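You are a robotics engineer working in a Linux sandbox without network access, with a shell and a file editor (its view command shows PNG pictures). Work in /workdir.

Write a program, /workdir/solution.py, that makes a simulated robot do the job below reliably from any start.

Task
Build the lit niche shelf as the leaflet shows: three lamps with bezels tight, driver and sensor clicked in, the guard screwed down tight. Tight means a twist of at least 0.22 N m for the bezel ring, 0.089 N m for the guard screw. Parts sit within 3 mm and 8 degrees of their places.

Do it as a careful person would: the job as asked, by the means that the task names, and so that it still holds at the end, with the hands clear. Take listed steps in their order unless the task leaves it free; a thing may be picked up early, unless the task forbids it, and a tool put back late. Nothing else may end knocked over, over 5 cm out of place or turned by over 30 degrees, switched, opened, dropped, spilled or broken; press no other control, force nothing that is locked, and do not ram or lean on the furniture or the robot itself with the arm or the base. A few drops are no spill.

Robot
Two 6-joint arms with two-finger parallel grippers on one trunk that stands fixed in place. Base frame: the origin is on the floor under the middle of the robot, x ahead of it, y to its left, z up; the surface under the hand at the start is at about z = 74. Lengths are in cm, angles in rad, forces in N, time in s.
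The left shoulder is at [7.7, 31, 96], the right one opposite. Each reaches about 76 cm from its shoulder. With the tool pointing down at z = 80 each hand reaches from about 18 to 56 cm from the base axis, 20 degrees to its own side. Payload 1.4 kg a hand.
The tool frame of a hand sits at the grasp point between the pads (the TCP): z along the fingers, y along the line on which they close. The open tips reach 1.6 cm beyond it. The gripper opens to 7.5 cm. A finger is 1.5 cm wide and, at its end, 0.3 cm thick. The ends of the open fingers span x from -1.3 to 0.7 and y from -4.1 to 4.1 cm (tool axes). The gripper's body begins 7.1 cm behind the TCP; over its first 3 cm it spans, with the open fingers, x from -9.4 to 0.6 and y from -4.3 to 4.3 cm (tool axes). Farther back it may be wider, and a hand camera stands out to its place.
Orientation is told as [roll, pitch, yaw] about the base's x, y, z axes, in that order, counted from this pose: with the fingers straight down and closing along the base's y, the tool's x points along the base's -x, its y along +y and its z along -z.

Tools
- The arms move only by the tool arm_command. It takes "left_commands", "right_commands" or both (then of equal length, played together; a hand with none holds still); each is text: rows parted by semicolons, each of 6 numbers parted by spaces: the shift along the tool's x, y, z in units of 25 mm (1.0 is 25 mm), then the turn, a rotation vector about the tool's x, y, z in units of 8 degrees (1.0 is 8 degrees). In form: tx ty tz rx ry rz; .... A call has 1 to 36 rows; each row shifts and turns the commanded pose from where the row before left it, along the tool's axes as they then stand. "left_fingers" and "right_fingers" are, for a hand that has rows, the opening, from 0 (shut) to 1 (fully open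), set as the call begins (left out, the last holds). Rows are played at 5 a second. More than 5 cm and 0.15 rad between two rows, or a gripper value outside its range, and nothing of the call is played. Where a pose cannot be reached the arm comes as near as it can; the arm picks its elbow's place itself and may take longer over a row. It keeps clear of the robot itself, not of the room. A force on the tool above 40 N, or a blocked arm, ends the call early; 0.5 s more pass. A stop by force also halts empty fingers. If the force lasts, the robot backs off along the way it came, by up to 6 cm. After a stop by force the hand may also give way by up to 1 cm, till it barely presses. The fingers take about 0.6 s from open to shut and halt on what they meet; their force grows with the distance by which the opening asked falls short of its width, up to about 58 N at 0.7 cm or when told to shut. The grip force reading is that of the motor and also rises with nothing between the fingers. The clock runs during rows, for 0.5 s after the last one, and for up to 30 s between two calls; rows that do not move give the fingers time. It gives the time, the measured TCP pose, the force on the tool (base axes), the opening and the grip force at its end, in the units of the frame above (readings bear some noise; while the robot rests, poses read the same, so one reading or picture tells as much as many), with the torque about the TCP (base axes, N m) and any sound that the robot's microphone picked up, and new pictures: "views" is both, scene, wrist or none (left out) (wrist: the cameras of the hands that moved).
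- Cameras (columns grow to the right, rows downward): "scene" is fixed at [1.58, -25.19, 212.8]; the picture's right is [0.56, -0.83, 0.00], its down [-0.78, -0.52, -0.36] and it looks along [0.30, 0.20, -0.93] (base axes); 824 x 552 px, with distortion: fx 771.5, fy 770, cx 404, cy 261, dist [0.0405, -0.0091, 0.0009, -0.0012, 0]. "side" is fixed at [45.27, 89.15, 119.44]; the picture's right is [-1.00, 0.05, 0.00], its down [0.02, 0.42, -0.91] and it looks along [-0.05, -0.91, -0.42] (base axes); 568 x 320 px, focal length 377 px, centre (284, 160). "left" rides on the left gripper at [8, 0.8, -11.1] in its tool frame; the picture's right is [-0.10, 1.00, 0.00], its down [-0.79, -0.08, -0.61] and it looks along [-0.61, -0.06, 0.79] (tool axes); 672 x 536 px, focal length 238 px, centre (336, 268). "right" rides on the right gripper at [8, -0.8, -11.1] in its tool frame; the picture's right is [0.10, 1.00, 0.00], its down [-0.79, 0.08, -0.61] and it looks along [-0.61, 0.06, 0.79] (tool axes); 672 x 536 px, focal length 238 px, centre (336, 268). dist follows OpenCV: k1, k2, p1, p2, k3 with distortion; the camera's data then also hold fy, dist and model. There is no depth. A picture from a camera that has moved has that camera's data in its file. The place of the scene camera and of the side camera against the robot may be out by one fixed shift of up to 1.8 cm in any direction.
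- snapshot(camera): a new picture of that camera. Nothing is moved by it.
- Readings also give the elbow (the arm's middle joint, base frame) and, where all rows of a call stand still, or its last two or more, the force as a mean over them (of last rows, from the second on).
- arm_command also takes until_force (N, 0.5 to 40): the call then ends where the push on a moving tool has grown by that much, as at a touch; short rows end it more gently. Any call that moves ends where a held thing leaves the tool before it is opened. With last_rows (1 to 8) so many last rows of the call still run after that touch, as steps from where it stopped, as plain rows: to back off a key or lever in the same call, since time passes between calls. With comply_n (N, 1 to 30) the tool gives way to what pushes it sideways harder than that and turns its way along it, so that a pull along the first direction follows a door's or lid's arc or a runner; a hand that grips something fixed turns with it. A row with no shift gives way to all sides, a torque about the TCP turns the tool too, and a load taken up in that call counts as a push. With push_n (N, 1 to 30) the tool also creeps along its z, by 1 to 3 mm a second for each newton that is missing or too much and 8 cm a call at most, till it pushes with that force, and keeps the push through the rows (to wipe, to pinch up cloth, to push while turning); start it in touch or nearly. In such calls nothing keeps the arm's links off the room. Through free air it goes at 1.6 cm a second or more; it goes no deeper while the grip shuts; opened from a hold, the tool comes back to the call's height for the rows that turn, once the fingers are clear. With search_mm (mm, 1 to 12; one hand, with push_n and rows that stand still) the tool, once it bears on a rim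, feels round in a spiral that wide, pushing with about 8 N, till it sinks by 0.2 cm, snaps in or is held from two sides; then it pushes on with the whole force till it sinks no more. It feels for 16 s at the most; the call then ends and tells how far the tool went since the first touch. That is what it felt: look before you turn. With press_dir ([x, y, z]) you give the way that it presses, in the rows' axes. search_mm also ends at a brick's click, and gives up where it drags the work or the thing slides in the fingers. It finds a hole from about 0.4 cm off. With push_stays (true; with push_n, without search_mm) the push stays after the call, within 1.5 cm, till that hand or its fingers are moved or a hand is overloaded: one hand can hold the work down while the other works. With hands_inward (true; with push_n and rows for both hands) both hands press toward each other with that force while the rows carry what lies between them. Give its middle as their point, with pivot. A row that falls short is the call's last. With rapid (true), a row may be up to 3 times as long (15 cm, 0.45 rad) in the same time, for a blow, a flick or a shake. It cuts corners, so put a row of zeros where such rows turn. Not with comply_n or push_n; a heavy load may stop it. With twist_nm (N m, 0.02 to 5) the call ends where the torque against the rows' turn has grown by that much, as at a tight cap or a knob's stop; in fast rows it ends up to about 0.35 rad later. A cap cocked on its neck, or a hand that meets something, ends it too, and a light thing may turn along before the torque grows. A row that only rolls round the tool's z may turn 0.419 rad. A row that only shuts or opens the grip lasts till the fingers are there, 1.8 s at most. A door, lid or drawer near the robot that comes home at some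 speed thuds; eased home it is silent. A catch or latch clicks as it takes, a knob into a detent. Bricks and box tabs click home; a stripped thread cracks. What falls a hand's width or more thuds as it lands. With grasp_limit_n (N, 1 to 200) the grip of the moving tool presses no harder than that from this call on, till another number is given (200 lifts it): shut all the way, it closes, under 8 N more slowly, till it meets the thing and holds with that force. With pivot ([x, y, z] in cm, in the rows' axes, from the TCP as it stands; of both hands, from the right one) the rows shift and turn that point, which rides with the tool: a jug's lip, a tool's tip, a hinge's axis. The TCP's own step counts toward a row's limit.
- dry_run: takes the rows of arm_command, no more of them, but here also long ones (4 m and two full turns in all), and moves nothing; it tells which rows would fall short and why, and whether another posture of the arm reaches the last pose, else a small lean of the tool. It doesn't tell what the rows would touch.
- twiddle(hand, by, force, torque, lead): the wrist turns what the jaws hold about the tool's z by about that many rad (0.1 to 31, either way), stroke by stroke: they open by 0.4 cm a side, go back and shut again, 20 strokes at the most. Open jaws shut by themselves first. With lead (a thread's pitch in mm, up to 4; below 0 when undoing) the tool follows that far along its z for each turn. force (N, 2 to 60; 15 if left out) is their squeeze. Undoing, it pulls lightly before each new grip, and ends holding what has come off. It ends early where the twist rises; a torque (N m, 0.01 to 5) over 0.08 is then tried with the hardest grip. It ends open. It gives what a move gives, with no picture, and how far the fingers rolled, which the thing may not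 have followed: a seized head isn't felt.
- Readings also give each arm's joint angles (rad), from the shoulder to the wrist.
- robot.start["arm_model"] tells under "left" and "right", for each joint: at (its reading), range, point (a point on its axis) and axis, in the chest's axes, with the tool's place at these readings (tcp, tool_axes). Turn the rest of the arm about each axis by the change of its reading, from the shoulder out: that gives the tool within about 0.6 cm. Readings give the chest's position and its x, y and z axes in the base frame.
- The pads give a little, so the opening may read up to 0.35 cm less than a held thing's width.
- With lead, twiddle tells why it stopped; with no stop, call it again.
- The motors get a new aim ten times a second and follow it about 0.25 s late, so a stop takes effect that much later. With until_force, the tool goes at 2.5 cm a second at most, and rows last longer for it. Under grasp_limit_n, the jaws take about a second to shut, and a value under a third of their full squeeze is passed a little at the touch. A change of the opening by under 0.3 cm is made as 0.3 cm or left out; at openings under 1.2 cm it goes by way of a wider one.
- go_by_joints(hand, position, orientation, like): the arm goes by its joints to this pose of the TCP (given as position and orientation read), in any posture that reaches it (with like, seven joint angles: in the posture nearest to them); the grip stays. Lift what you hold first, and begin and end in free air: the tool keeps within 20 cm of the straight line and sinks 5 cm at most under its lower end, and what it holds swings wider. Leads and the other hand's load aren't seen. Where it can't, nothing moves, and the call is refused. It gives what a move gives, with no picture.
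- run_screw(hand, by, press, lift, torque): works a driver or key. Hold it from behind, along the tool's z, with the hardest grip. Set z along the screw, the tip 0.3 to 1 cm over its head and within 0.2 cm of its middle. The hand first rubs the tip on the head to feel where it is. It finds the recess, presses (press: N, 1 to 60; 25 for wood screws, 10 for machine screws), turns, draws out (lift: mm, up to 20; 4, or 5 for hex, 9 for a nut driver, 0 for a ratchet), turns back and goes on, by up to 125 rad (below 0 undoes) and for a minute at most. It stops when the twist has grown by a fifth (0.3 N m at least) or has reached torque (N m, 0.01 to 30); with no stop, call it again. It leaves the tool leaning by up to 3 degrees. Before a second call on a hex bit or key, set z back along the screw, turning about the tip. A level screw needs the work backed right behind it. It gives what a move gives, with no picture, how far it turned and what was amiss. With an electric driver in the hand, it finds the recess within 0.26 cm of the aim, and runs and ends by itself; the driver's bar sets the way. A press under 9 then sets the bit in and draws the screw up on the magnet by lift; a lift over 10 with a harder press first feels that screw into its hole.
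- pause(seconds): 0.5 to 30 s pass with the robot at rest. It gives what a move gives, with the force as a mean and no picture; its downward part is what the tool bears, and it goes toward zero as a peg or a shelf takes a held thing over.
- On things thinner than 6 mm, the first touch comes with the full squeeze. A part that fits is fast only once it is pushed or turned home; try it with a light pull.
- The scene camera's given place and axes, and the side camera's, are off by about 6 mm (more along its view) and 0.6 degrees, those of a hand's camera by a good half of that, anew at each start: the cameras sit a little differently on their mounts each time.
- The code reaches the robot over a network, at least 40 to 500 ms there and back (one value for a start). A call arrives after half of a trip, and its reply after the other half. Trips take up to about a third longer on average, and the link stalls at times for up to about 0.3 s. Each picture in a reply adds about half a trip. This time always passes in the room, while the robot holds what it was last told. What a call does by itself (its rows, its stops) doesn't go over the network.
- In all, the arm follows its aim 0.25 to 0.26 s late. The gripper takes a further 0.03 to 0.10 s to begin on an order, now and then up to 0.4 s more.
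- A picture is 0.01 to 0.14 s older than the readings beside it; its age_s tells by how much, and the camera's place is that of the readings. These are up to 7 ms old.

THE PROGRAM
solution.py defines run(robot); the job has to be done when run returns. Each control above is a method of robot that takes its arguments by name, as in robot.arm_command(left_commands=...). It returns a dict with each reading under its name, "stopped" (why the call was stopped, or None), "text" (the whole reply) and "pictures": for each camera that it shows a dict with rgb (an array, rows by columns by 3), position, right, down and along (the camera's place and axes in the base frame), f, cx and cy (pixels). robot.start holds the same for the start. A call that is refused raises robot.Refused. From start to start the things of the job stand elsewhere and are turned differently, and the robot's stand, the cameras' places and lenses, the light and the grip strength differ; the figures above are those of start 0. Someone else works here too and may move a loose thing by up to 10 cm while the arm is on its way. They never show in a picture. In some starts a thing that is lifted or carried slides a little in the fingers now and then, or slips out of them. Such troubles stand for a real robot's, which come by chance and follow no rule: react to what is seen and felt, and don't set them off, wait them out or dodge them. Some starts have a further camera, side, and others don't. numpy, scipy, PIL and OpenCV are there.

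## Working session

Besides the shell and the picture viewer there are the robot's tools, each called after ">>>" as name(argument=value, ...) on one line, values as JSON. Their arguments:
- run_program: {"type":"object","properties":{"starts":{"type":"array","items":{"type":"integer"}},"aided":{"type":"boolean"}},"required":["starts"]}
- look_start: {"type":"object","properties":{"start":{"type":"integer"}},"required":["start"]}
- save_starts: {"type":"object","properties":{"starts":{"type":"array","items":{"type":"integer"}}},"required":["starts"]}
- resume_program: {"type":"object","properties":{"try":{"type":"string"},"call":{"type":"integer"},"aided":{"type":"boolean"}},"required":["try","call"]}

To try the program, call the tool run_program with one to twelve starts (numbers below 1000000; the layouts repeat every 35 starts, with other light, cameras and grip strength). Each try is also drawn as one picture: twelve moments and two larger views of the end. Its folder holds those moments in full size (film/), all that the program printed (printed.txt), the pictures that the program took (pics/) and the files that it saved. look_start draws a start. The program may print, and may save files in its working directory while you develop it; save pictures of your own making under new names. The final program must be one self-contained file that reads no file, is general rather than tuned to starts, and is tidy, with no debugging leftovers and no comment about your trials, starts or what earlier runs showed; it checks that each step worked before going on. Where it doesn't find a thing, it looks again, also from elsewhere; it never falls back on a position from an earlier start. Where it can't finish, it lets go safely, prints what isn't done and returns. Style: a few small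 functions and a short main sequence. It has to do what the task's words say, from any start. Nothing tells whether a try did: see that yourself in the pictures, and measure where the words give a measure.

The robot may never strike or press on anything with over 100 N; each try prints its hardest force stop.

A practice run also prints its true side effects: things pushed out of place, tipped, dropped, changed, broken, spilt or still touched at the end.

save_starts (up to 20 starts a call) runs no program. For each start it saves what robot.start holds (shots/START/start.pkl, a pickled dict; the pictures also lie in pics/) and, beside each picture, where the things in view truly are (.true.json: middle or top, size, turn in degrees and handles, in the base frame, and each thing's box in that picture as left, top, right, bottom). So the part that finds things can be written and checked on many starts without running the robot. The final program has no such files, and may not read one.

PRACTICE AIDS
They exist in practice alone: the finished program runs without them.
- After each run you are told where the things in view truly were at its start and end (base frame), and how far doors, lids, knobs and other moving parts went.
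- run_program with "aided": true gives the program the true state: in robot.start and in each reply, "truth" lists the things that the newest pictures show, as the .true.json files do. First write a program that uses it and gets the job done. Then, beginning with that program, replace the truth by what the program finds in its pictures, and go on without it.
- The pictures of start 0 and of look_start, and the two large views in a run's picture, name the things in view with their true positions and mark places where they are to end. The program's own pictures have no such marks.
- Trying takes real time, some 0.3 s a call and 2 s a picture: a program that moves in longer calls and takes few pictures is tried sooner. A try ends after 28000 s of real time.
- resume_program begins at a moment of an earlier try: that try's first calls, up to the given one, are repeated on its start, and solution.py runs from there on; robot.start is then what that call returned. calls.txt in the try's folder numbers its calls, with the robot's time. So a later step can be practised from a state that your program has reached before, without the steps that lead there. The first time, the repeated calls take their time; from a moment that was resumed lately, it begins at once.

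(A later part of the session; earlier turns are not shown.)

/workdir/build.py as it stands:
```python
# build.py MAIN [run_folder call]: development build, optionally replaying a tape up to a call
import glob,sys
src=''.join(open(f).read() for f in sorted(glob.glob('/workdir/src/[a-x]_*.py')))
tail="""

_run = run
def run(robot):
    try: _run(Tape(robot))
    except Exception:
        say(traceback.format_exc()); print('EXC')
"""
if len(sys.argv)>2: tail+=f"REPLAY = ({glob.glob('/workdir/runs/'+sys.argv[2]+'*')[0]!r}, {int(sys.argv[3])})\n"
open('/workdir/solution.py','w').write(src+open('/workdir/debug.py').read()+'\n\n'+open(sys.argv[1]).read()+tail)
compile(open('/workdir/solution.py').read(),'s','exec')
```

```bash
cd /workdir; cat > s.sh <<'E'
#!/bin/bash
# s.sh runprefix [exclude regex] [width]: summary of stages and troubles
for d in $(ls -d /workdir/runs/$1* | sort -t t -k3 -n); do echo -n "-${d##*start}- "; grep -h '##\|TROUBLE\|Error\|  !' $d/out.txt | grep -v "${2:-heard: snap\|torque grew}" | sed 's/  */ /g; s/the commanded pose is now the measured one//; s/stopped in row [0-9]* ([a-z]* hand)://; s/hand out of reach, approached as far as the arm can/REACH/' | cut -c1-${3:-130} | awk '/ OK /{printf "%s:%s ", $3, $5; n=1; next} {if(n)print ""; n=0; print} END{if(n)print ""}' | sed 's/## //g'; done
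E
./s.sh 039
```

```text
-1- shelf:89 driver0:62 fasten:41 guard0:62 
 150 TROUBLE the guard screw is not where it was
 182 TROUBLE the guard screw is not where it was
 214 TROUBLE the guard screw is not where it was
 221 screw0 FAILED the guard screw is not where it was
 248 TROUBLE the guard screw is not where it was
 286 TROUBLE the guard screw is not where it was
 318 TROUBLE the guard screw is not where it was
 325 screw1 FAILED the guard screw is not where it was
-2- shelf:88 driver0:63 fasten:29 guard0:66 screw0:149 
 185 TROUBLE the fingers did not get the guard screw
 202 TROUBLE the fingers did not get the guard screw
 208 fasten FAILED the fingers did not get the guard screw
 247 TROUBLE the fingers met something beside the guard screw
 248 ! 624.0 right ["right REACH: row 1 (row 1: the arm can't take that pose from this posture; short by 0.0 cm and 0.052 rad)"]
 248 TROUBLE in recovery the right arm was stopped: out of reach
 264 TROUBLE the fingers met something beside the guard screw
 284 TROUBLE the fingers did not get the guard screw
 290 screw1 FAILED the fingers did not get the guard screw
-3- shelf:196 driver0:67 fasten:31 guard0:72 screw0:179 
 223 TROUBLE the fingers did not get the guard screw
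 237 TROUBLE the fingers did not get the guard screw
 243 fasten FAILED the fingers did not get the guard screw
 305 TROUBLE the guard screw is not where it was
 321 TROUBLE the guard screw is not where it was
 357 TROUBLE the fingers did not get the guard screw
 363 screw1 FAILED the fingers did not get the guard screw
-4- shelf:91 
 76 ! 233.9 right ['stops so far: 1', ' the arm was blocked; ']
 76 TROUBLE the right arm was stopped:  the arm was blocked; 
 77 ! 235.3 right ['stops so far: 1']
 78 ! 237.0 right ['stops so far: 1']
 83 ! 249.7 right ['stops so far: 1']
 84 ! 250.8 right ['stops so far: 1']
 85 ! 256.9 right ['stops so far: 1']
 86 ! 258.1 right ['stops so far: 1']
 87 ! 261.6 right ['stops so far: 1']
 88 ! 262.7 right ['stops so far: 1']
 89 ! 267.3 right ['stops so far: 1']
 90 ! 270.2 right ['stops so far: 1']
 91 ! 271.6 right ['stops so far: 1']
 92 ! 273.5 right ['stops so far: 1']
 93 ! 281.8 right ['stops so far: 1']
 94 ! 285.4 right ['stops so far: 1']
 95 ! 286.5 right ['stops so far: 1']
 96 ! 290.3 right ['stops so far: 1']
 97 ! 291.4 right ['stops so far: 1']
 98 ! 297.0 right ['stops so far: 1']
 99 ! 303.2 right ['stops so far: 1']
 100 ! 304.3 right ['stops so far: 1']
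 101 ! 306.2 right ['stops so far: 1']
 102 ! 307.8 right ['stops so far: 1']
 103 ! 309.5 right ['stops so far: 1']
 104 ! 310.7 right ['stops so far: 1']
driver0:171 
 105 ! 317.8 right ['stops so far: 1']
 107 ! 323.4 left ['stops so far: 1']
 108 ! 324.6 left ['stops so far: 1']
 109 ! 328.2 left ['stops so far: 1']
 110 ! 331.3 left ['stops so far: 1']
 111 ! 334.9 left ['stops so far: 1']
 112 ! 336.2 left ['stops so far: 1']
 113 ! 337.6 left ['stops so far: 1']
 114 ! 338.9 left ['stops so far: 1']
 115 ! 340.3 left ['stops so far: 1']
 116 ! 341.6 left ['stops so far: 1']
 117 ! 342.9 left ['stops so far: 1']
 119 ! 345.9 left ['stops so far: 1']
 120 ! 347.3 left ['stops so far: 1']
 121 ! 348.4 left ['stops so far: 1']
fasten:38 
 122 ! 353.5 left ['stops so far: 1']
 125 ! 362.4 right ['stops so far: 1']
 126 ! 363.5 right ['stops so far: 1']
 127 ! 370.3 right ['stops so far: 1']
 128 ! 371.4 right ['stops so far: 1']
 129 ! 375.0 right ['stops so far: 1']
 130 ! 378.2 right ['stops so far: 1']
 131 ! 379.3 right ['stops so far: 1']
 132 ! 384.2 right ['stops so far: 1']
 133 ! 387.1 right ['stops so far: 1']
 134 ! 388.4 right ['stops so far: 1']
 135 ! 390.6 right ['stops so far: 1']
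 136 ! 395.8 right ['stops so far: 1']
 137 ! 396.9 right ['stops so far: 1']
 138 ! 400.7 right ['stops so far: 1']
 139 ! 401.8 right ['stops so far: 1']
 140 ! 406.9 right ['stops so far: 1']
 141 ! 408.0 right ['stops so far: 1']
 142 ! 410.0 right ['stops so far: 1']
 143 ! 411.5 right ['stops so far: 1']
 144 ! 413.3 right ['stops so far: 1']
 145 ! 414.4 right ['stops so far: 1']
guard0:66 
 146 ! 421.0 right ['stops so far: 1']
 149 ! 426.5 left ['stops so far: 1']
 150 ! 427.6 left ['stops so far: 1']
 151 ! 432.4 left ['stops so far: 1']
 152 ! 433.5 left ['stops so far: 1']
 153 ! 438.9 left ['stops so far: 1']
 154 ! 440.0 left ['stops so far: 1']
 155 ! 444.7 left ['stops so far: 1']
 156 ! 445.8 left ['stops so far: 1']
 157 ! 451.9 left ['stops so far: 1']
 158 ! 453.0 left ['stops so far: 1']
 159 ! 457.4 left ['stops so far: 1']
 160 ! 458.5 left ['stops so far: 1']
 161 ! 463.3 left ['stops so far: 1']
 162 ! 464.5 left ['stops so far: 1']
 163 ! 469.0 left ['stops so far: 1']
 165 ! 475.6 right ['stops so far: 1']
 166 ! 476.8 right ['stops so far: 1']
 167 ! 481.4 right ['stops so far: 1']
 168 ! 482.5 right ['stops so far: 1']
 169 ! 487.6 right ['stops so far: 1']
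 170 ! 488.8 right ['stops so far: 1']
 171 ! 494.0 right ['stops so far: 1']
 172 ! 495.1 right ['stops so far: 1']
 173 ! 498.9 right ['stops so far: 1']
 174 ! 502.1 right ['stops so far: 1']
 175 ! 503.2 right ['stops so far: 1']
 175 TROUBLE the guard screw is not where it was
 176 ! 505.2 right ['stops so far: 1']
 177 ! 506.9 right ['stops so far: 1']
 179 ! 513.5 right ['stops so far: 1']
 183 ! 521.5 left ['stops so far: 1']
 184 ! 522.7 left ['stops so far: 1']
 185 ! 527.6 left ['stops so far: 1']
 186 ! 528.8 left ['stops so far: 1']
 187 ! 534.2 left ['stops so far: 1']
 188 ! 535.3 left ['stops so far: 1']
 189 ! 539.9 left ['stops so far: 1']
 190 ! 541.0 left ['stops so far: 1']
 191 ! 545.8 left ['stops so far: 1']
 192 ! 547.0 left ['stops so far: 1']
 193 ! 551.9 left ['stops so far: 1']
 194 ! 553.1 left ['stops so far: 1']
 195 ! 557.4 left ['stops so far: 1']
 196 ! 558.5 left ['stops so far: 1']
 197 ! 563.1 left ['stops so far: 1']
 199 ! 571.0 right ['stops so far: 2', ' the arm was blocked; ']
 199 TROUBLE the right arm was stopped:  the arm was blocked; 
 200 ! 572.3 right ['stops so far: 2']
 201 ! 574.3 right ['stops so far: 2']
 203 ! 581.3 right ['stops so far: 2']
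 207 ! 589.1 left ['stops so far: 2']
 208 ! 590.3 left ['stops so far: 2']
 209 ! 595.2 left ['stops so far: 2']
 210 ! 596.3 left ['stops so far: 2']
 211 ! 601.8 left ['stops so far: 2']
 212 ! 603.0 left ['stops so far: 2']
 213 ! 607.7 left ['stops so far: 2']
 214 ! 608.9 left ['stops so far: 2']
 215 ! 615.0 left ['stops so far: 2']
 216 ! 616.1 left ['stops so far: 2']
 217 ! 620.4 left ['stops so far: 2']
 218 ! 621.5 left ['stops so far: 2']
 219 ! 626.4 left ['stops so far: 2']
 220 ! 627.5 left ['stops so far: 2']
 221 ! 632.1 left ['stops so far: 2']
 223 ! 638.7 right ['stops so far: 2']
 224 ! 639.9 right ['stops so far: 2']
 225 ! 645.2 right ['stops so far: 2']
 226 ! 646.4 right ['stops so far: 2']
 227 ! 650.7 right ['stops so far: 2']
 228 ! 651.9 right ['stops so far: 2']
 229 ! 656.8 right ['stops so far: 2']
 230 ! 657.9 right ['stops so far: 2']
 231 ! 663.7 right ['stops so far: 2']
 232 ! 664.9 right ['stops so far: 2']
 232 TROUBLE the guard screw is not where it was
 233 ! 667.0 right ['stops so far: 2']
 234 ! 669.0 right ['stops so far: 2']
 236 ! 675.6 right ['stops so far: 2']
 238 screw0 FAILED the guard screw is not where it was
 240 ! 683.7 left ['stops so far: 2']
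 241 ! 684.8 left ['stops so far: 2']
 242 ! 689.7 left ['stops so far: 2']
 243 ! 690.8 left ['stops so far: 2']
 244 ! 696.5 left ['stops so far: 2']
 245 ! 697.7 left ['stops so far: 2']
 246 ! 702.6 left ['stops so far: 2']
 247 ! 703.7 left ['stops so far: 2']
 248 ! 709.7 left ['stops so far: 2']
 249 ! 710.9 left ['stops so far: 2']
 250 ! 714.8 left ['stops so far: 2']
 251 ! 715.9 left ['stops so far: 2']
 252 ! 720.6 left ['stops so far: 2']
 253 ! 721.8 left ['stops so far: 2']
 254 ! 726.3 left ['stops so far: 2']
 256 ! 733.0 right ['stops so far: 2']
 257 ! 734.1 right ['stops so far: 2']
 258 ! 739.2 right ['stops so far: 2']
 259 ! 740.3 right ['stops so far: 2']
 260 ! 744.7 right ['stops so far: 2']
 261 ! 745.8 right ['stops so far: 2']
 262 ! 750.8 right ['stops so far: 2']
 263 ! 751.9 right ['stops so far: 2']
 264 ! 760.3 right ['stops so far: 2']
 265 ! 761.4 right ['stops so far: 2']
 266 ! 765.2 right ['stops so far: 2']
 267 ! 768.4 right ['stops so far: 2']
 268 ! 769.5 right ['stops so far: 2']
 268 TROUBLE the guard screw is not where it was
 269 ! 771.5 right ['stops so far: 2']
 270 ! 773.3 right ['stops so far: 2']
 272 ! 779.5 right ['stops so far: 2']
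 276 ! 787.4 left ['stops so far: 2']
 277 ! 788.5 left ['stops so far: 2']
 278 ! 793.3 left ['stops so far: 2']
 279 ! 794.4 left ['stops so far: 2']
 280 ! 799.8 left ['stops so far: 2']
 281 ! 800.9 left ['stops so far: 2']
 282 ! 805.6 left ['stops so far: 2']
 283 ! 806.7 left ['stops so far: 2']
 284 ! 812.7 left ['stops so far: 2']
 285 ! 813.8 left ['stops so far: 2']
 286 ! 817.9 left ['stops so far: 2']
 287 ! 819.0 left ['stops so far: 2']
 288 ! 823.9 left ['stops so far: 2']
 289 ! 825.0 left ['stops so far: 2']
 290 ! 829.5 left ['stops so far: 2']
 292 ! 836.8 right ['stops so far: 2']
 293 ! 838.0 right ['stops so far: 2']
 294 ! 842.5 right ['stops so far: 2']
 295 ! 843.6 right ['stops so far: 2']
 296 ! 851.5 right ['stops so far: 3', ' the arm was blocked; ']
 296 TROUBLE the right arm was stopped:  the arm was blocked; 
 297 ! 852.8 right ['stops so far: 3']
 298 ! 854.8 right ['stops so far: 3']
 303 ! 863.8 left ['stops so far: 3']
 304 ! 865.0 left ['stops so far: 3']
 305 ! 869.7 left ['stops so far: 3']
 306 ! 870.8 left ['stops so far: 3']
 307 ! 876.3 left ['stops so far: 3']
 308 ! 877.4 left ['stops so far: 3']
 309 ! 881.9 left ['stops so far: 3']
 310 ! 883.0 left ['stops so far: 3']
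 311 ! 888.9 left ['stops so far: 3']
 312 ! 890.0 left ['stops so far: 3']
 313 ! 894.1 left ['stops so far: 3']
 314 ! 895.2 left ['stops so far: 3']
 315 ! 900.1 left ['stops so far: 3']
 316 ! 901.2 left ['stops so far: 3']
 317 ! 905.7 left ['stops so far: 3']
 319 ! 912.4 right ['stops so far: 3']
 320 ! 913.5 right ['stops so far: 3']
 321 ! 918.4 right ['stops so far: 3']
 322 ! 919.5 right ['stops so far: 3']
 323 ! 924.1 right ['stops so far: 3']
 324 ! 925.2 right ['stops so far: 3']
 325 ! 930.0 right ['stops so far: 3']
 326 ! 931.1 right ['stops so far: 3']
 327 ! 940.0 right ['stops so far: 3']
 328 ! 941.1 right ['stops so far: 3']
 328 TROUBLE the guard screw is not where it was
 329 ! 943.2 right ['stops so far: 3']
 330 ! 945.0 right ['stops so far: 3']
 332 ! 951.2 right ['stops so far: 3']
 334 screw1 FAILED the guard screw is not where it was
-5- shelf:85 driver0:71 fasten:23 guard0:72 
 171 TROUBLE the guard screw is not where it was
 275 TROUBLE the guard screw does not go in
 345 TROUBLE the guard screw does not go in
 356 screw0 FAILED the guard screw does not go in
screw1:61 
 388 ! 1046.9 right [' the held thing left the tool; ']
 388 TROUBLE the right arm was stopped:  the held thing left the tool; 
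 401 TROUBLE the fingers did not get the guard screw
 408 fasten FAILED the fingers did not get the guard screw
-7-  24 TROUBLE the fingers met something beside the shelf
shelf:124 
 74 ! 206.3 right [' the held thing left the tool; ']
 74 TROUBLE the right arm was stopped:  the held thing left the tool; 
driver0:120 fasten:33 guard0:68 
 163 TROUBLE the fingers met something beside the guard screw
 179 TROUBLE the fingers met something beside the guard screw
 196 TROUBLE the fingers met something beside the guard screw
 202 screw0 FAILED the fingers met something beside the guard screw
 213 TROUBLE the fingers met something beside the guard screw
 230 TROUBLE the fingers met something beside the guard screw
 246 TROUBLE the fingers met something beside the guard screw
 252 screw1 FAILED the fingers met something beside the guard screw
-8- shelf:96 driver0:64 fasten:37 guard0:72 
 147 TROUBLE the guard screw is not where it was
 187 TROUBLE the fingers did not get the guard screw
 207 TROUBLE the fingers did not get the guard screw
 214 screw0 FAILED the fingers did not get the guard screw
 226 TROUBLE the fingers did not get the guard screw
 245 TROUBLE the fingers met something beside the guard screw
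 265 TROUBLE the fingers did not get the guard screw
 271 screw1 FAILED the fingers did not get the guard screw
-9- shelf:101 driver0:73 fasten:37 guard0:74 screw0:87 
 156 TROUBLE the fingers did not get the guard screw
 169 TROUBLE the fingers did not get the guard screw
 175 fasten FAILED the fingers did not get the guard screw
 206 TROUBLE the fingers did not get the guard screw
 223 TROUBLE the fingers did not get the guard screw
 241 TROUBLE the fingers did not get the guard screw
 247 screw1 FAILED the fingers did not get the guard screw
-13- shelf:89 driver0:78 fasten:37 guard0:67 
 139 TROUBLE the fingers did not get the guard screw
 155 TROUBLE the fingers met something beside the guard screw
 173 TROUBLE the fingers did not get the guard screw
 179 screw0 FAILED the fingers did not get the guard screw
 192 TROUBLE the fingers did not get the guard screw
 209 TROUBLE the fingers did not get the guard screw
 226 TROUBLE the fingers did not get the guard screw
 232 screw1 FAILED the fingers did not get the guard screw
-16- shelf:85 driver0:62 fasten:36 guard0:73 screw0:74 
 206 ! 545.9 left ['stops so far: 1, the hardest at 40 N', ' the force on the tool passed its limit at 40 N (the readings are from
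 206 TROUBLE the left arm was stopped:  the force on the tool passed its limit at 40 N (the readings are from after the stop); 
 207 ! 547.2 left ['stops so far: 1, the hardest at 40 N']
 208 ! 548.8 left ['stops so far: 1, the hardest at 40 N']
 210 ! 554.7 left ['stops so far: 1, the hardest at 40 N']
 212 TROUBLE in recovery the shelf is not in sight
 213 TROUBLE in recovery the shelf is not in sight
 214 TROUBLE in recovery the shelf is not in sight
 215 ! 565.2 left ['stops so far: 1, the hardest at 40 N']
 216 ! 566.2 left ['stops so far: 1, the hardest at 40 N']
 217 ! 569.8 left ['stops so far: 1, the hardest at 40 N']
 218 ! 572.8 left ['stops so far: 1, the hardest at 40 N']
 219 ! 575.8 left ['stops so far: 1, the hardest at 40 N']
 220 ! 580.2 left ['stops so far: 1, the hardest at 40 N']
 221 ! 582.2 left ['stops so far: 1, the hardest at 40 N']
 222 ! 583.4 left ['stops so far: 1, the hardest at 40 N']
 223 ! 586.6 left ['stops so far: 1, the hardest at 40 N']
 224 ! 590.2 left ['stops so far: 1, the hardest at 40 N']
 225 ! 592.4 left ['stops so far: 1, the hardest at 40 N']
 226 ! 593.5 left ['stops so far: 1, the hardest at 40 N']
 227 ! 596.8 left ['stops so far: 1, the hardest at 40 N']
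 228 ! 600.4 left ['stops so far: 1, the hardest at 40 N']
 229 ! 602.5 left ['stops so far: 1, the hardest at 40 N']
 229 TROUBLE the fingers did not get the guard screw
 230 ! 603.9 left ['stops so far: 1, the hardest at 40 N']
 231 ! 605.7 left ['stops so far: 1, the hardest at 40 N']
 233 ! 611.6 left ['stops so far: 1, the hardest at 40 N']
 235 TROUBLE in recovery the shelf is not in sight
 236 TROUBLE in recovery the shelf is not in sight
 237 TROUBLE in recovery the shelf is not in sight
 237 fasten FAILED the fingers did not get the guard screw
 239 ! 624.8 right ['stops so far: 1, the hardest at 40 N']
 240 ! 625.8 right ['stops so far: 1, the hardest at 40 N']
 241 ! 630.4 right ['stops so far: 1, the hardest at 40 N']
 242 ! 631.3 right ['stops so far: 1, the hardest at 40 N']
 243 ! 637.9 right ['stops so far: 1, the hardest at 40 N']
 244 ! 638.9 right ['stops so far: 1, the hardest at 40 N']
 245 ! 642.3 right ['stops so far: 1, the hardest at 40 N']
 246 ! 645.3 right ['stops so far: 1, the hardest at 40 N']
 247 ! 646.3 right ['stops so far: 1, the hardest at 40 N']
 248 ! 650.4 right ['stops so far: 1, the hardest at 40 N']
 249 ! 653.0 right ['stops so far: 1, the hardest at 40 N']
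 250 ! 654.2 right ['stops so far: 1, the hardest at 40 N']
 251 ! 655.9 right ['stops so far: 1, the hardest at 40 N']
 252 ! 661.4 right ['stops so far: 1, the hardest at 40 N']
 253 ! 662.4 right ['stops so far: 1, the hardest at 40 N']
 254 ! 665.9 right ['stops so far: 1, the hardest at 40 N']
 255 ! 668.9 right ['stops so far: 1, the hardest at 40 N']
 256 ! 671.9 right ['stops so far: 1, the hardest at 40 N']
 257 ! 672.8 right ['stops so far: 1, the hardest at 40 N']
 258 ! 677.0 right ['stops so far: 1, the hardest at 40 N']
 259 ! 683.1 right ['stops so far: 1, the hardest at 40 N']
 260 ! 684.1 right ['stops so far: 1, the hardest at 40 N']
 261 ! 687.9 right ['stops so far: 1, the hardest at 40 N']
 262 ! 690.8 right ['stops so far: 1, the hardest at 40 N']
 263 ! 693.8 right ['stops so far: 1, the hardest at 40 N']
 264 ! 694.8 right ['stops so far: 1, the hardest at 40 N']
 265 ! 699.0 right ['stops so far: 1, the hardest at 40 N']
 266 ! 699.9 right ['stops so far: 1, the hardest at 40 N']
 267 ! 701.8 right ['stops so far: 1, the hardest at 40 N']
 268 ! 702.9 right ['stops so far: 1, the hardest at 40 N']
 269 ! 704.1 right ['stops so far: 1, the hardest at 40 N']
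 270 ! 705.3 right ['stops so far: 1, the hardest at 40 N']
 271 ! 706.5 right ['stops so far: 1, the hardest at 40 N']
 272 ! 707.6 right ['stops so far: 1, the hardest at 40 N']
 273 ! 708.6 right ['stops so far: 1, the hardest at 40 N']
 274 ! 710.4 right ['stops so far: 1, the hardest at 40 N']
 275 ! 714.2 right ['stops so far: 1, the hardest at 40 N']
 276 ! 715.4 right ['stops so far: 1, the hardest at 40 N']
 277 ! 716.7 right ['stops so far: 1, the hardest at 40 N']
 278 ! 718.1 right ['stops so far: 1, the hardest at 40 N']
 279 ! 719.1 right ['stops so far: 1, the hardest at 40 N']
 279 TROUBLE the guard screw is not where it was
 280 ! 720.9 right ['stops so far: 1, the hardest at 40 N']
 281 ! 722.7 right ['stops so far: 1, the hardest at 40 N']
 283 ! 730.0 right ['stops so far: 1, the hardest at 40 N']
 285 TROUBLE in recovery the shelf is not in sight
 286 TROUBLE in recovery the shelf is not in sight
 287 TROUBLE in recovery the shelf is not in sight
 289 ! 743.2 left ['stops so far: 1, the hardest at 40 N']
 290 ! 744.2 left ['stops so far: 1, the hardest at 40 N']
 291 ! 748.0 left ['stops so far: 1, the hardest at 40 N']
 292 ! 748.9 left ['stops so far: 1, the hardest at 40 N']
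 293 ! 754.2 left ['stops so far: 1, the hardest at 40 N']
 294 ! 755.7 left ['stops so far: 1, the hardest at 40 N']
 295 ! 759.2 left ['stops so far: 1, the hardest at 40 N']
 296 ! 762.2 left ['stops so far: 1, the hardest at 40 N']
 297 ! 763.1 left ['stops so far: 1, the hardest at 40 N']
 297 TROUBLE the guard screw is not where it was
 298 ! 764.8 left ['stops so far: 1, the hardest at 40 N']
 299 ! 766.4 left ['stops so far: 1, the hardest at 40 N']
 301 ! 772.4 left ['stops so far: 1, the hardest at 40 N']
 303 TROUBLE in recovery the shelf is not in sight
 304 TROUBLE in recovery the shelf is not in sight
 305 TROUBLE in recovery the shelf is not in sight
 307 ! 782.5 left ['stops so far: 1, the hardest at 40 N']
 308 ! 783.5 left ['stops so far: 1, the hardest at 40 N']
 309 ! 787.0 left ['stops so far: 1, the hardest at 40 N']
 310 ! 788.0 left ['stops so far: 1, the hardest at 40 N']
 311 ! 792.3 left ['stops so far: 1, the hardest at 40 N']
 312 ! 793.3 left ['stops so far: 1, the hardest at 40 N']
 313 ! 798.4 left ['stops so far: 1, the hardest at 40 N']
 314 ! 799.4 left ['stops so far: 1, the hardest at 40 N']
 315 ! 803.8 left ['stops so far: 1, the hardest at 40 N']
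 316 ! 804.8 left ['stops so far: 1, the hardest at 40 N']
 317 ! 808.4 left ['stops so far: 1, the hardest at 40 N']
 318 ! 809.4 left ['stops so far: 1, the hardest at 40 N']
 319 ! 813.4 left ['stops so far: 1, the hardest at 40 N']
 320 ! 814.3 left ['stops so far: 1, the hardest at 40 N']
 321 ! 817.5 left ['stops so far: 1, the hardest at 40 N']
 323 ! 823.1 right ['stops so far: 1, the hardest at 40 N']
 324 ! 824.1 right ['stops so far: 1, the hardest at 40 N']
 325 ! 828.6 right ['stops so far: 1, the hardest at 40 N']
 326 ! 829.5 right ['stops so far: 1, the hardest at 40 N']
 327 ! 835.6 right ['stops so far: 1, the hardest at 40 N']
 328 ! 836.5 right ['stops so far: 1, the hardest at 40 N']
 329 ! 840.0 right ['stops so far: 1, the hardest at 40 N']
 330 ! 843.0 right ['stops so far: 1, the hardest at 40 N']
 331 ! 844.0 right ['stops so far: 1, the hardest at 40 N']
 332 ! 848.1 right ['stops so far: 1, the hardest at 40 N']
 333 ! 850.9 right ['stops so far: 1, the hardest at 40 N']
 334 ! 852.0 right ['stops so far: 1, the hardest at 40 N']
 334 TROUBLE the fingers did not get the guard screw
 335 ! 853.4 right ['stops so far: 1, the hardest at 40 N']
 336 ! 855.0 right ['stops so far: 1, the hardest at 40 N']
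 338 ! 862.9 right ['stops so far: 1, the hardest at 40 N']
 340 TROUBLE in recovery the shelf is not in sight
 341 TROUBLE in recovery the shelf is not in sight
 342 TROUBLE in recovery the shelf is not in sight
 342 screw1 FAILED the fingers did not get the guard screw
-20-  45 TROUBLE the fingers met something beside the shelf
 60 ! 167.6 right [' the held thing left the tool; ']
 60 TROUBLE the right arm was stopped:  the held thing left the tool; 
 66 shelf FAILED the right arm was stopped:  the held thing left the tool; 
-28- shelf:92 driver0:70 fasten:34 guard0:58 screw0:67 
 157 TROUBLE the fingers did not get the guard screw
 170 TROUBLE the fingers did not get the guard screw
 176 fasten FAILED the fingers did not get the guard screw
 193 ! 501.8 right [' the held thing left the tool; ']
 193 TROUBLE the right arm was stopped:  the held thing left the tool; 
 211 TROUBLE the fingers did not get the guard screw
 228 TROUBLE the fingers did not get the guard screw
 234 screw1 FAILED the fingers did not get the guard screw
```

```bash
cd /workdir && ls && wc -l src/* && cat debug.py && cat b.sh s.sh o.sh
```

```text
b.sh
base0.py
body.pkl
build.py
cal1.pkl
cal1.py
cal2.py
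crop.py
data.py
debug.py
dev.py
ed.py
edge0.py
fing.py
fing2.py
kin.pkl
kin0.py
kv.py
lag.py
layouts.pkl
mont.py
o.sh
pics
pv.py
runs
s.sh
shots
solution.py
src
src_036
src_old
start0
stiff.py
sv.py
t1.py
t10.py
t11.py
t12.py
t13.py
t14.py
t15.py
t16.py
t17.py
t18.py
t19.py
t2.py
t20.py
t21.py
t22.py
t23.py
t24.py
t25.py
t26.py
t27.py
t28.py
t29.py
t3.py
t30.py
t31.py
t32.py
t33.py
t34.py
t35.py
t36.py
t37.py
t38.py
t39.py
t4.py
t40.py
t41.py
t42.py
t43.py
t44.py
t45.py
t46.py
t47.py
t48.py
t49.py
t5.py
t50.py
t51.py
t52.py
t53.py
t6.py
t7.py
t8.py
t9.py
truth.py
v
views.pkl
vis0.py
x1.py
x10.py
x11.py
x12.py
x13.py
x14.py
x2.py
x3.py
x4.py
x5.py
x6.py
x7.py
x8.py
x9.py
x9base.py
xcommon.py
y1.py
y2.py
y3.py
  180 src/a_geom.py
  183 src/b_vision.py
  196 src/c_models.py
  233 src/d_arm.py
  148 src/e_scene.py
  174 src/f_rig.py
  147 src/g_parts.py
  115 src/h_plan.py
  262 src/i_skills.py
  125 src/j_main.py
 1763 total


# ---- development only
import os, pickle, time, traceback
np.set_printoptions(precision=1, suppress=True, linewidth=200)
_out = open('out.txt', 'w'); _n = [0]; _calls = [0]; QUIET = set(); REPLAY = None; RIG = []
def say(*a): print(f'{_calls[0]:4d}', *a, file=_out, flush=True)
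def keep(name, obj):
    _n[0] += 1
    pickle.dump(obj, open(f'k{_n[0]:03d}_{name}.pkl', 'wb'))
def trace(what, *a):
    if what == 'send':
        r = a[0].reply
        extra = [l for l in r['text'].split('\n') if not l.startswith(('left_', 'right_', 'chest', 'time_s')) and 'joints allow' not in l]
        if extra: say('   !', r['time_s'], a[0].side, extra)
    elif what == 'picture':
        name, arm, view, part = a
        d = dict(view.__dict__, image=None, rgb=cv2.imencode('.png', view.rgb, [cv2.IMWRITE_PNG_COMPRESSION, 1])[1], free=cv2.imencode('.png', view.free.astype(np.uint8))[1])
        pickle.dump(dict(view=d, hand=arm.pose, width=arm.width, side=arm.side, kind=part.kind.name, pose=part.pose, truth=arm.reply.get('truth'), shelf=RIG[0].shelf), open(f'p{_calls[0]:04d}_{name}_{part.kind.name.split()[-1]}.pkl', 'wb'))
    elif what in QUIET: pass
    else: say('  ', what, *a)
class Tape:
    def __init__(self, robot):
        self.robot, self.file, self.old = robot, open('tape.pkl', 'wb'), []
        self.Refused = getattr(robot, 'Refused', Exception)
        if REPLAY:
            f = open(REPLAY[0] + '/tape.pkl', 'rb')
            try:
                while len(self.old) <= REPLAY[1]: self.old.append(pickle.load(f))
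            except EOFError: pass
        self.start = self.serve('start', {})
    def serve(self, name, args):
        if self.old:
            was, old_args, reply = self.old.pop(0)
            assert was == name, (was, name, _calls[0])
            pickle.dump((was, old_args, reply), self.file); self.file.flush()
            for cam, p in reply.get('pictures', {}).items():
                p['rgb'] = cv2.imdecode(p['rgb'], 1)
            return reply
        reply = self.robot.start if name == 'start' else getattr(self.robot, name)(**args)
        light = dict(reply, pictures={c: dict(p, rgb=cv2.imencode('.png', p['rgb'], [cv2.IMWRITE_PNG_COMPRESSION, 1])[1]) for c, p in reply.get('pictures', {}).items()})
        pickle.dump((name, args, light), self.file); self.file.flush()
        return reply
    def __getattr__(self, name):
        def call(**args):
            reply = self.serve(name, args); _calls[0] += 1
            return reply
        return call
#!/bin/bash
cd /workdir && python3 build.py "$1" $2 $3
#!/bin/bash
# s.sh runprefix [exclude regex] [width]: summary of stages and troubles
for d in $(ls -d /workdir/runs/$1* | sort -t t -k3 -n); do echo -n "-${d##*start}- "; grep -h '##\|TROUBLE\|Error\|  !' $d/out.txt | grep -v "${2:-heard: snap\|torque grew}" | sed 's/  */ /g; s/the commanded pose is now the measured one//; s/stopped in row [0-9]* ([a-z]* hand)://; s/hand out of reach, approached as far as the arm can/REACH/' | cut -c1-${3:-130} | awk '/ OK /{printf "%s:%s ", $3, $5; n=1; next} {if(n)print ""; n=0; print} END{if(n)print ""}' | sed 's/## //g'; done
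#!/bin/bash
# o.sh run_start from to [exclude regex]: print out.txt of runs/<run>_start<n>, e.g. o.sh 036_1 48 200
d=/workdir/runs/${1%_*}_start${1#*_}; awk -v n=${2:-0} -v m=${3:-99999} '(($1+0>=n)&&($1+0<=m))||(m==99999 && !($1~/^[0-9]+$/))' $d/out.txt | grep -v "${4:-learn\|shelf 1.2}" | sed 's/  */ /g; s/\[ /[/g; s/ \]/]/g' | cut -c1-${5:-170}
```

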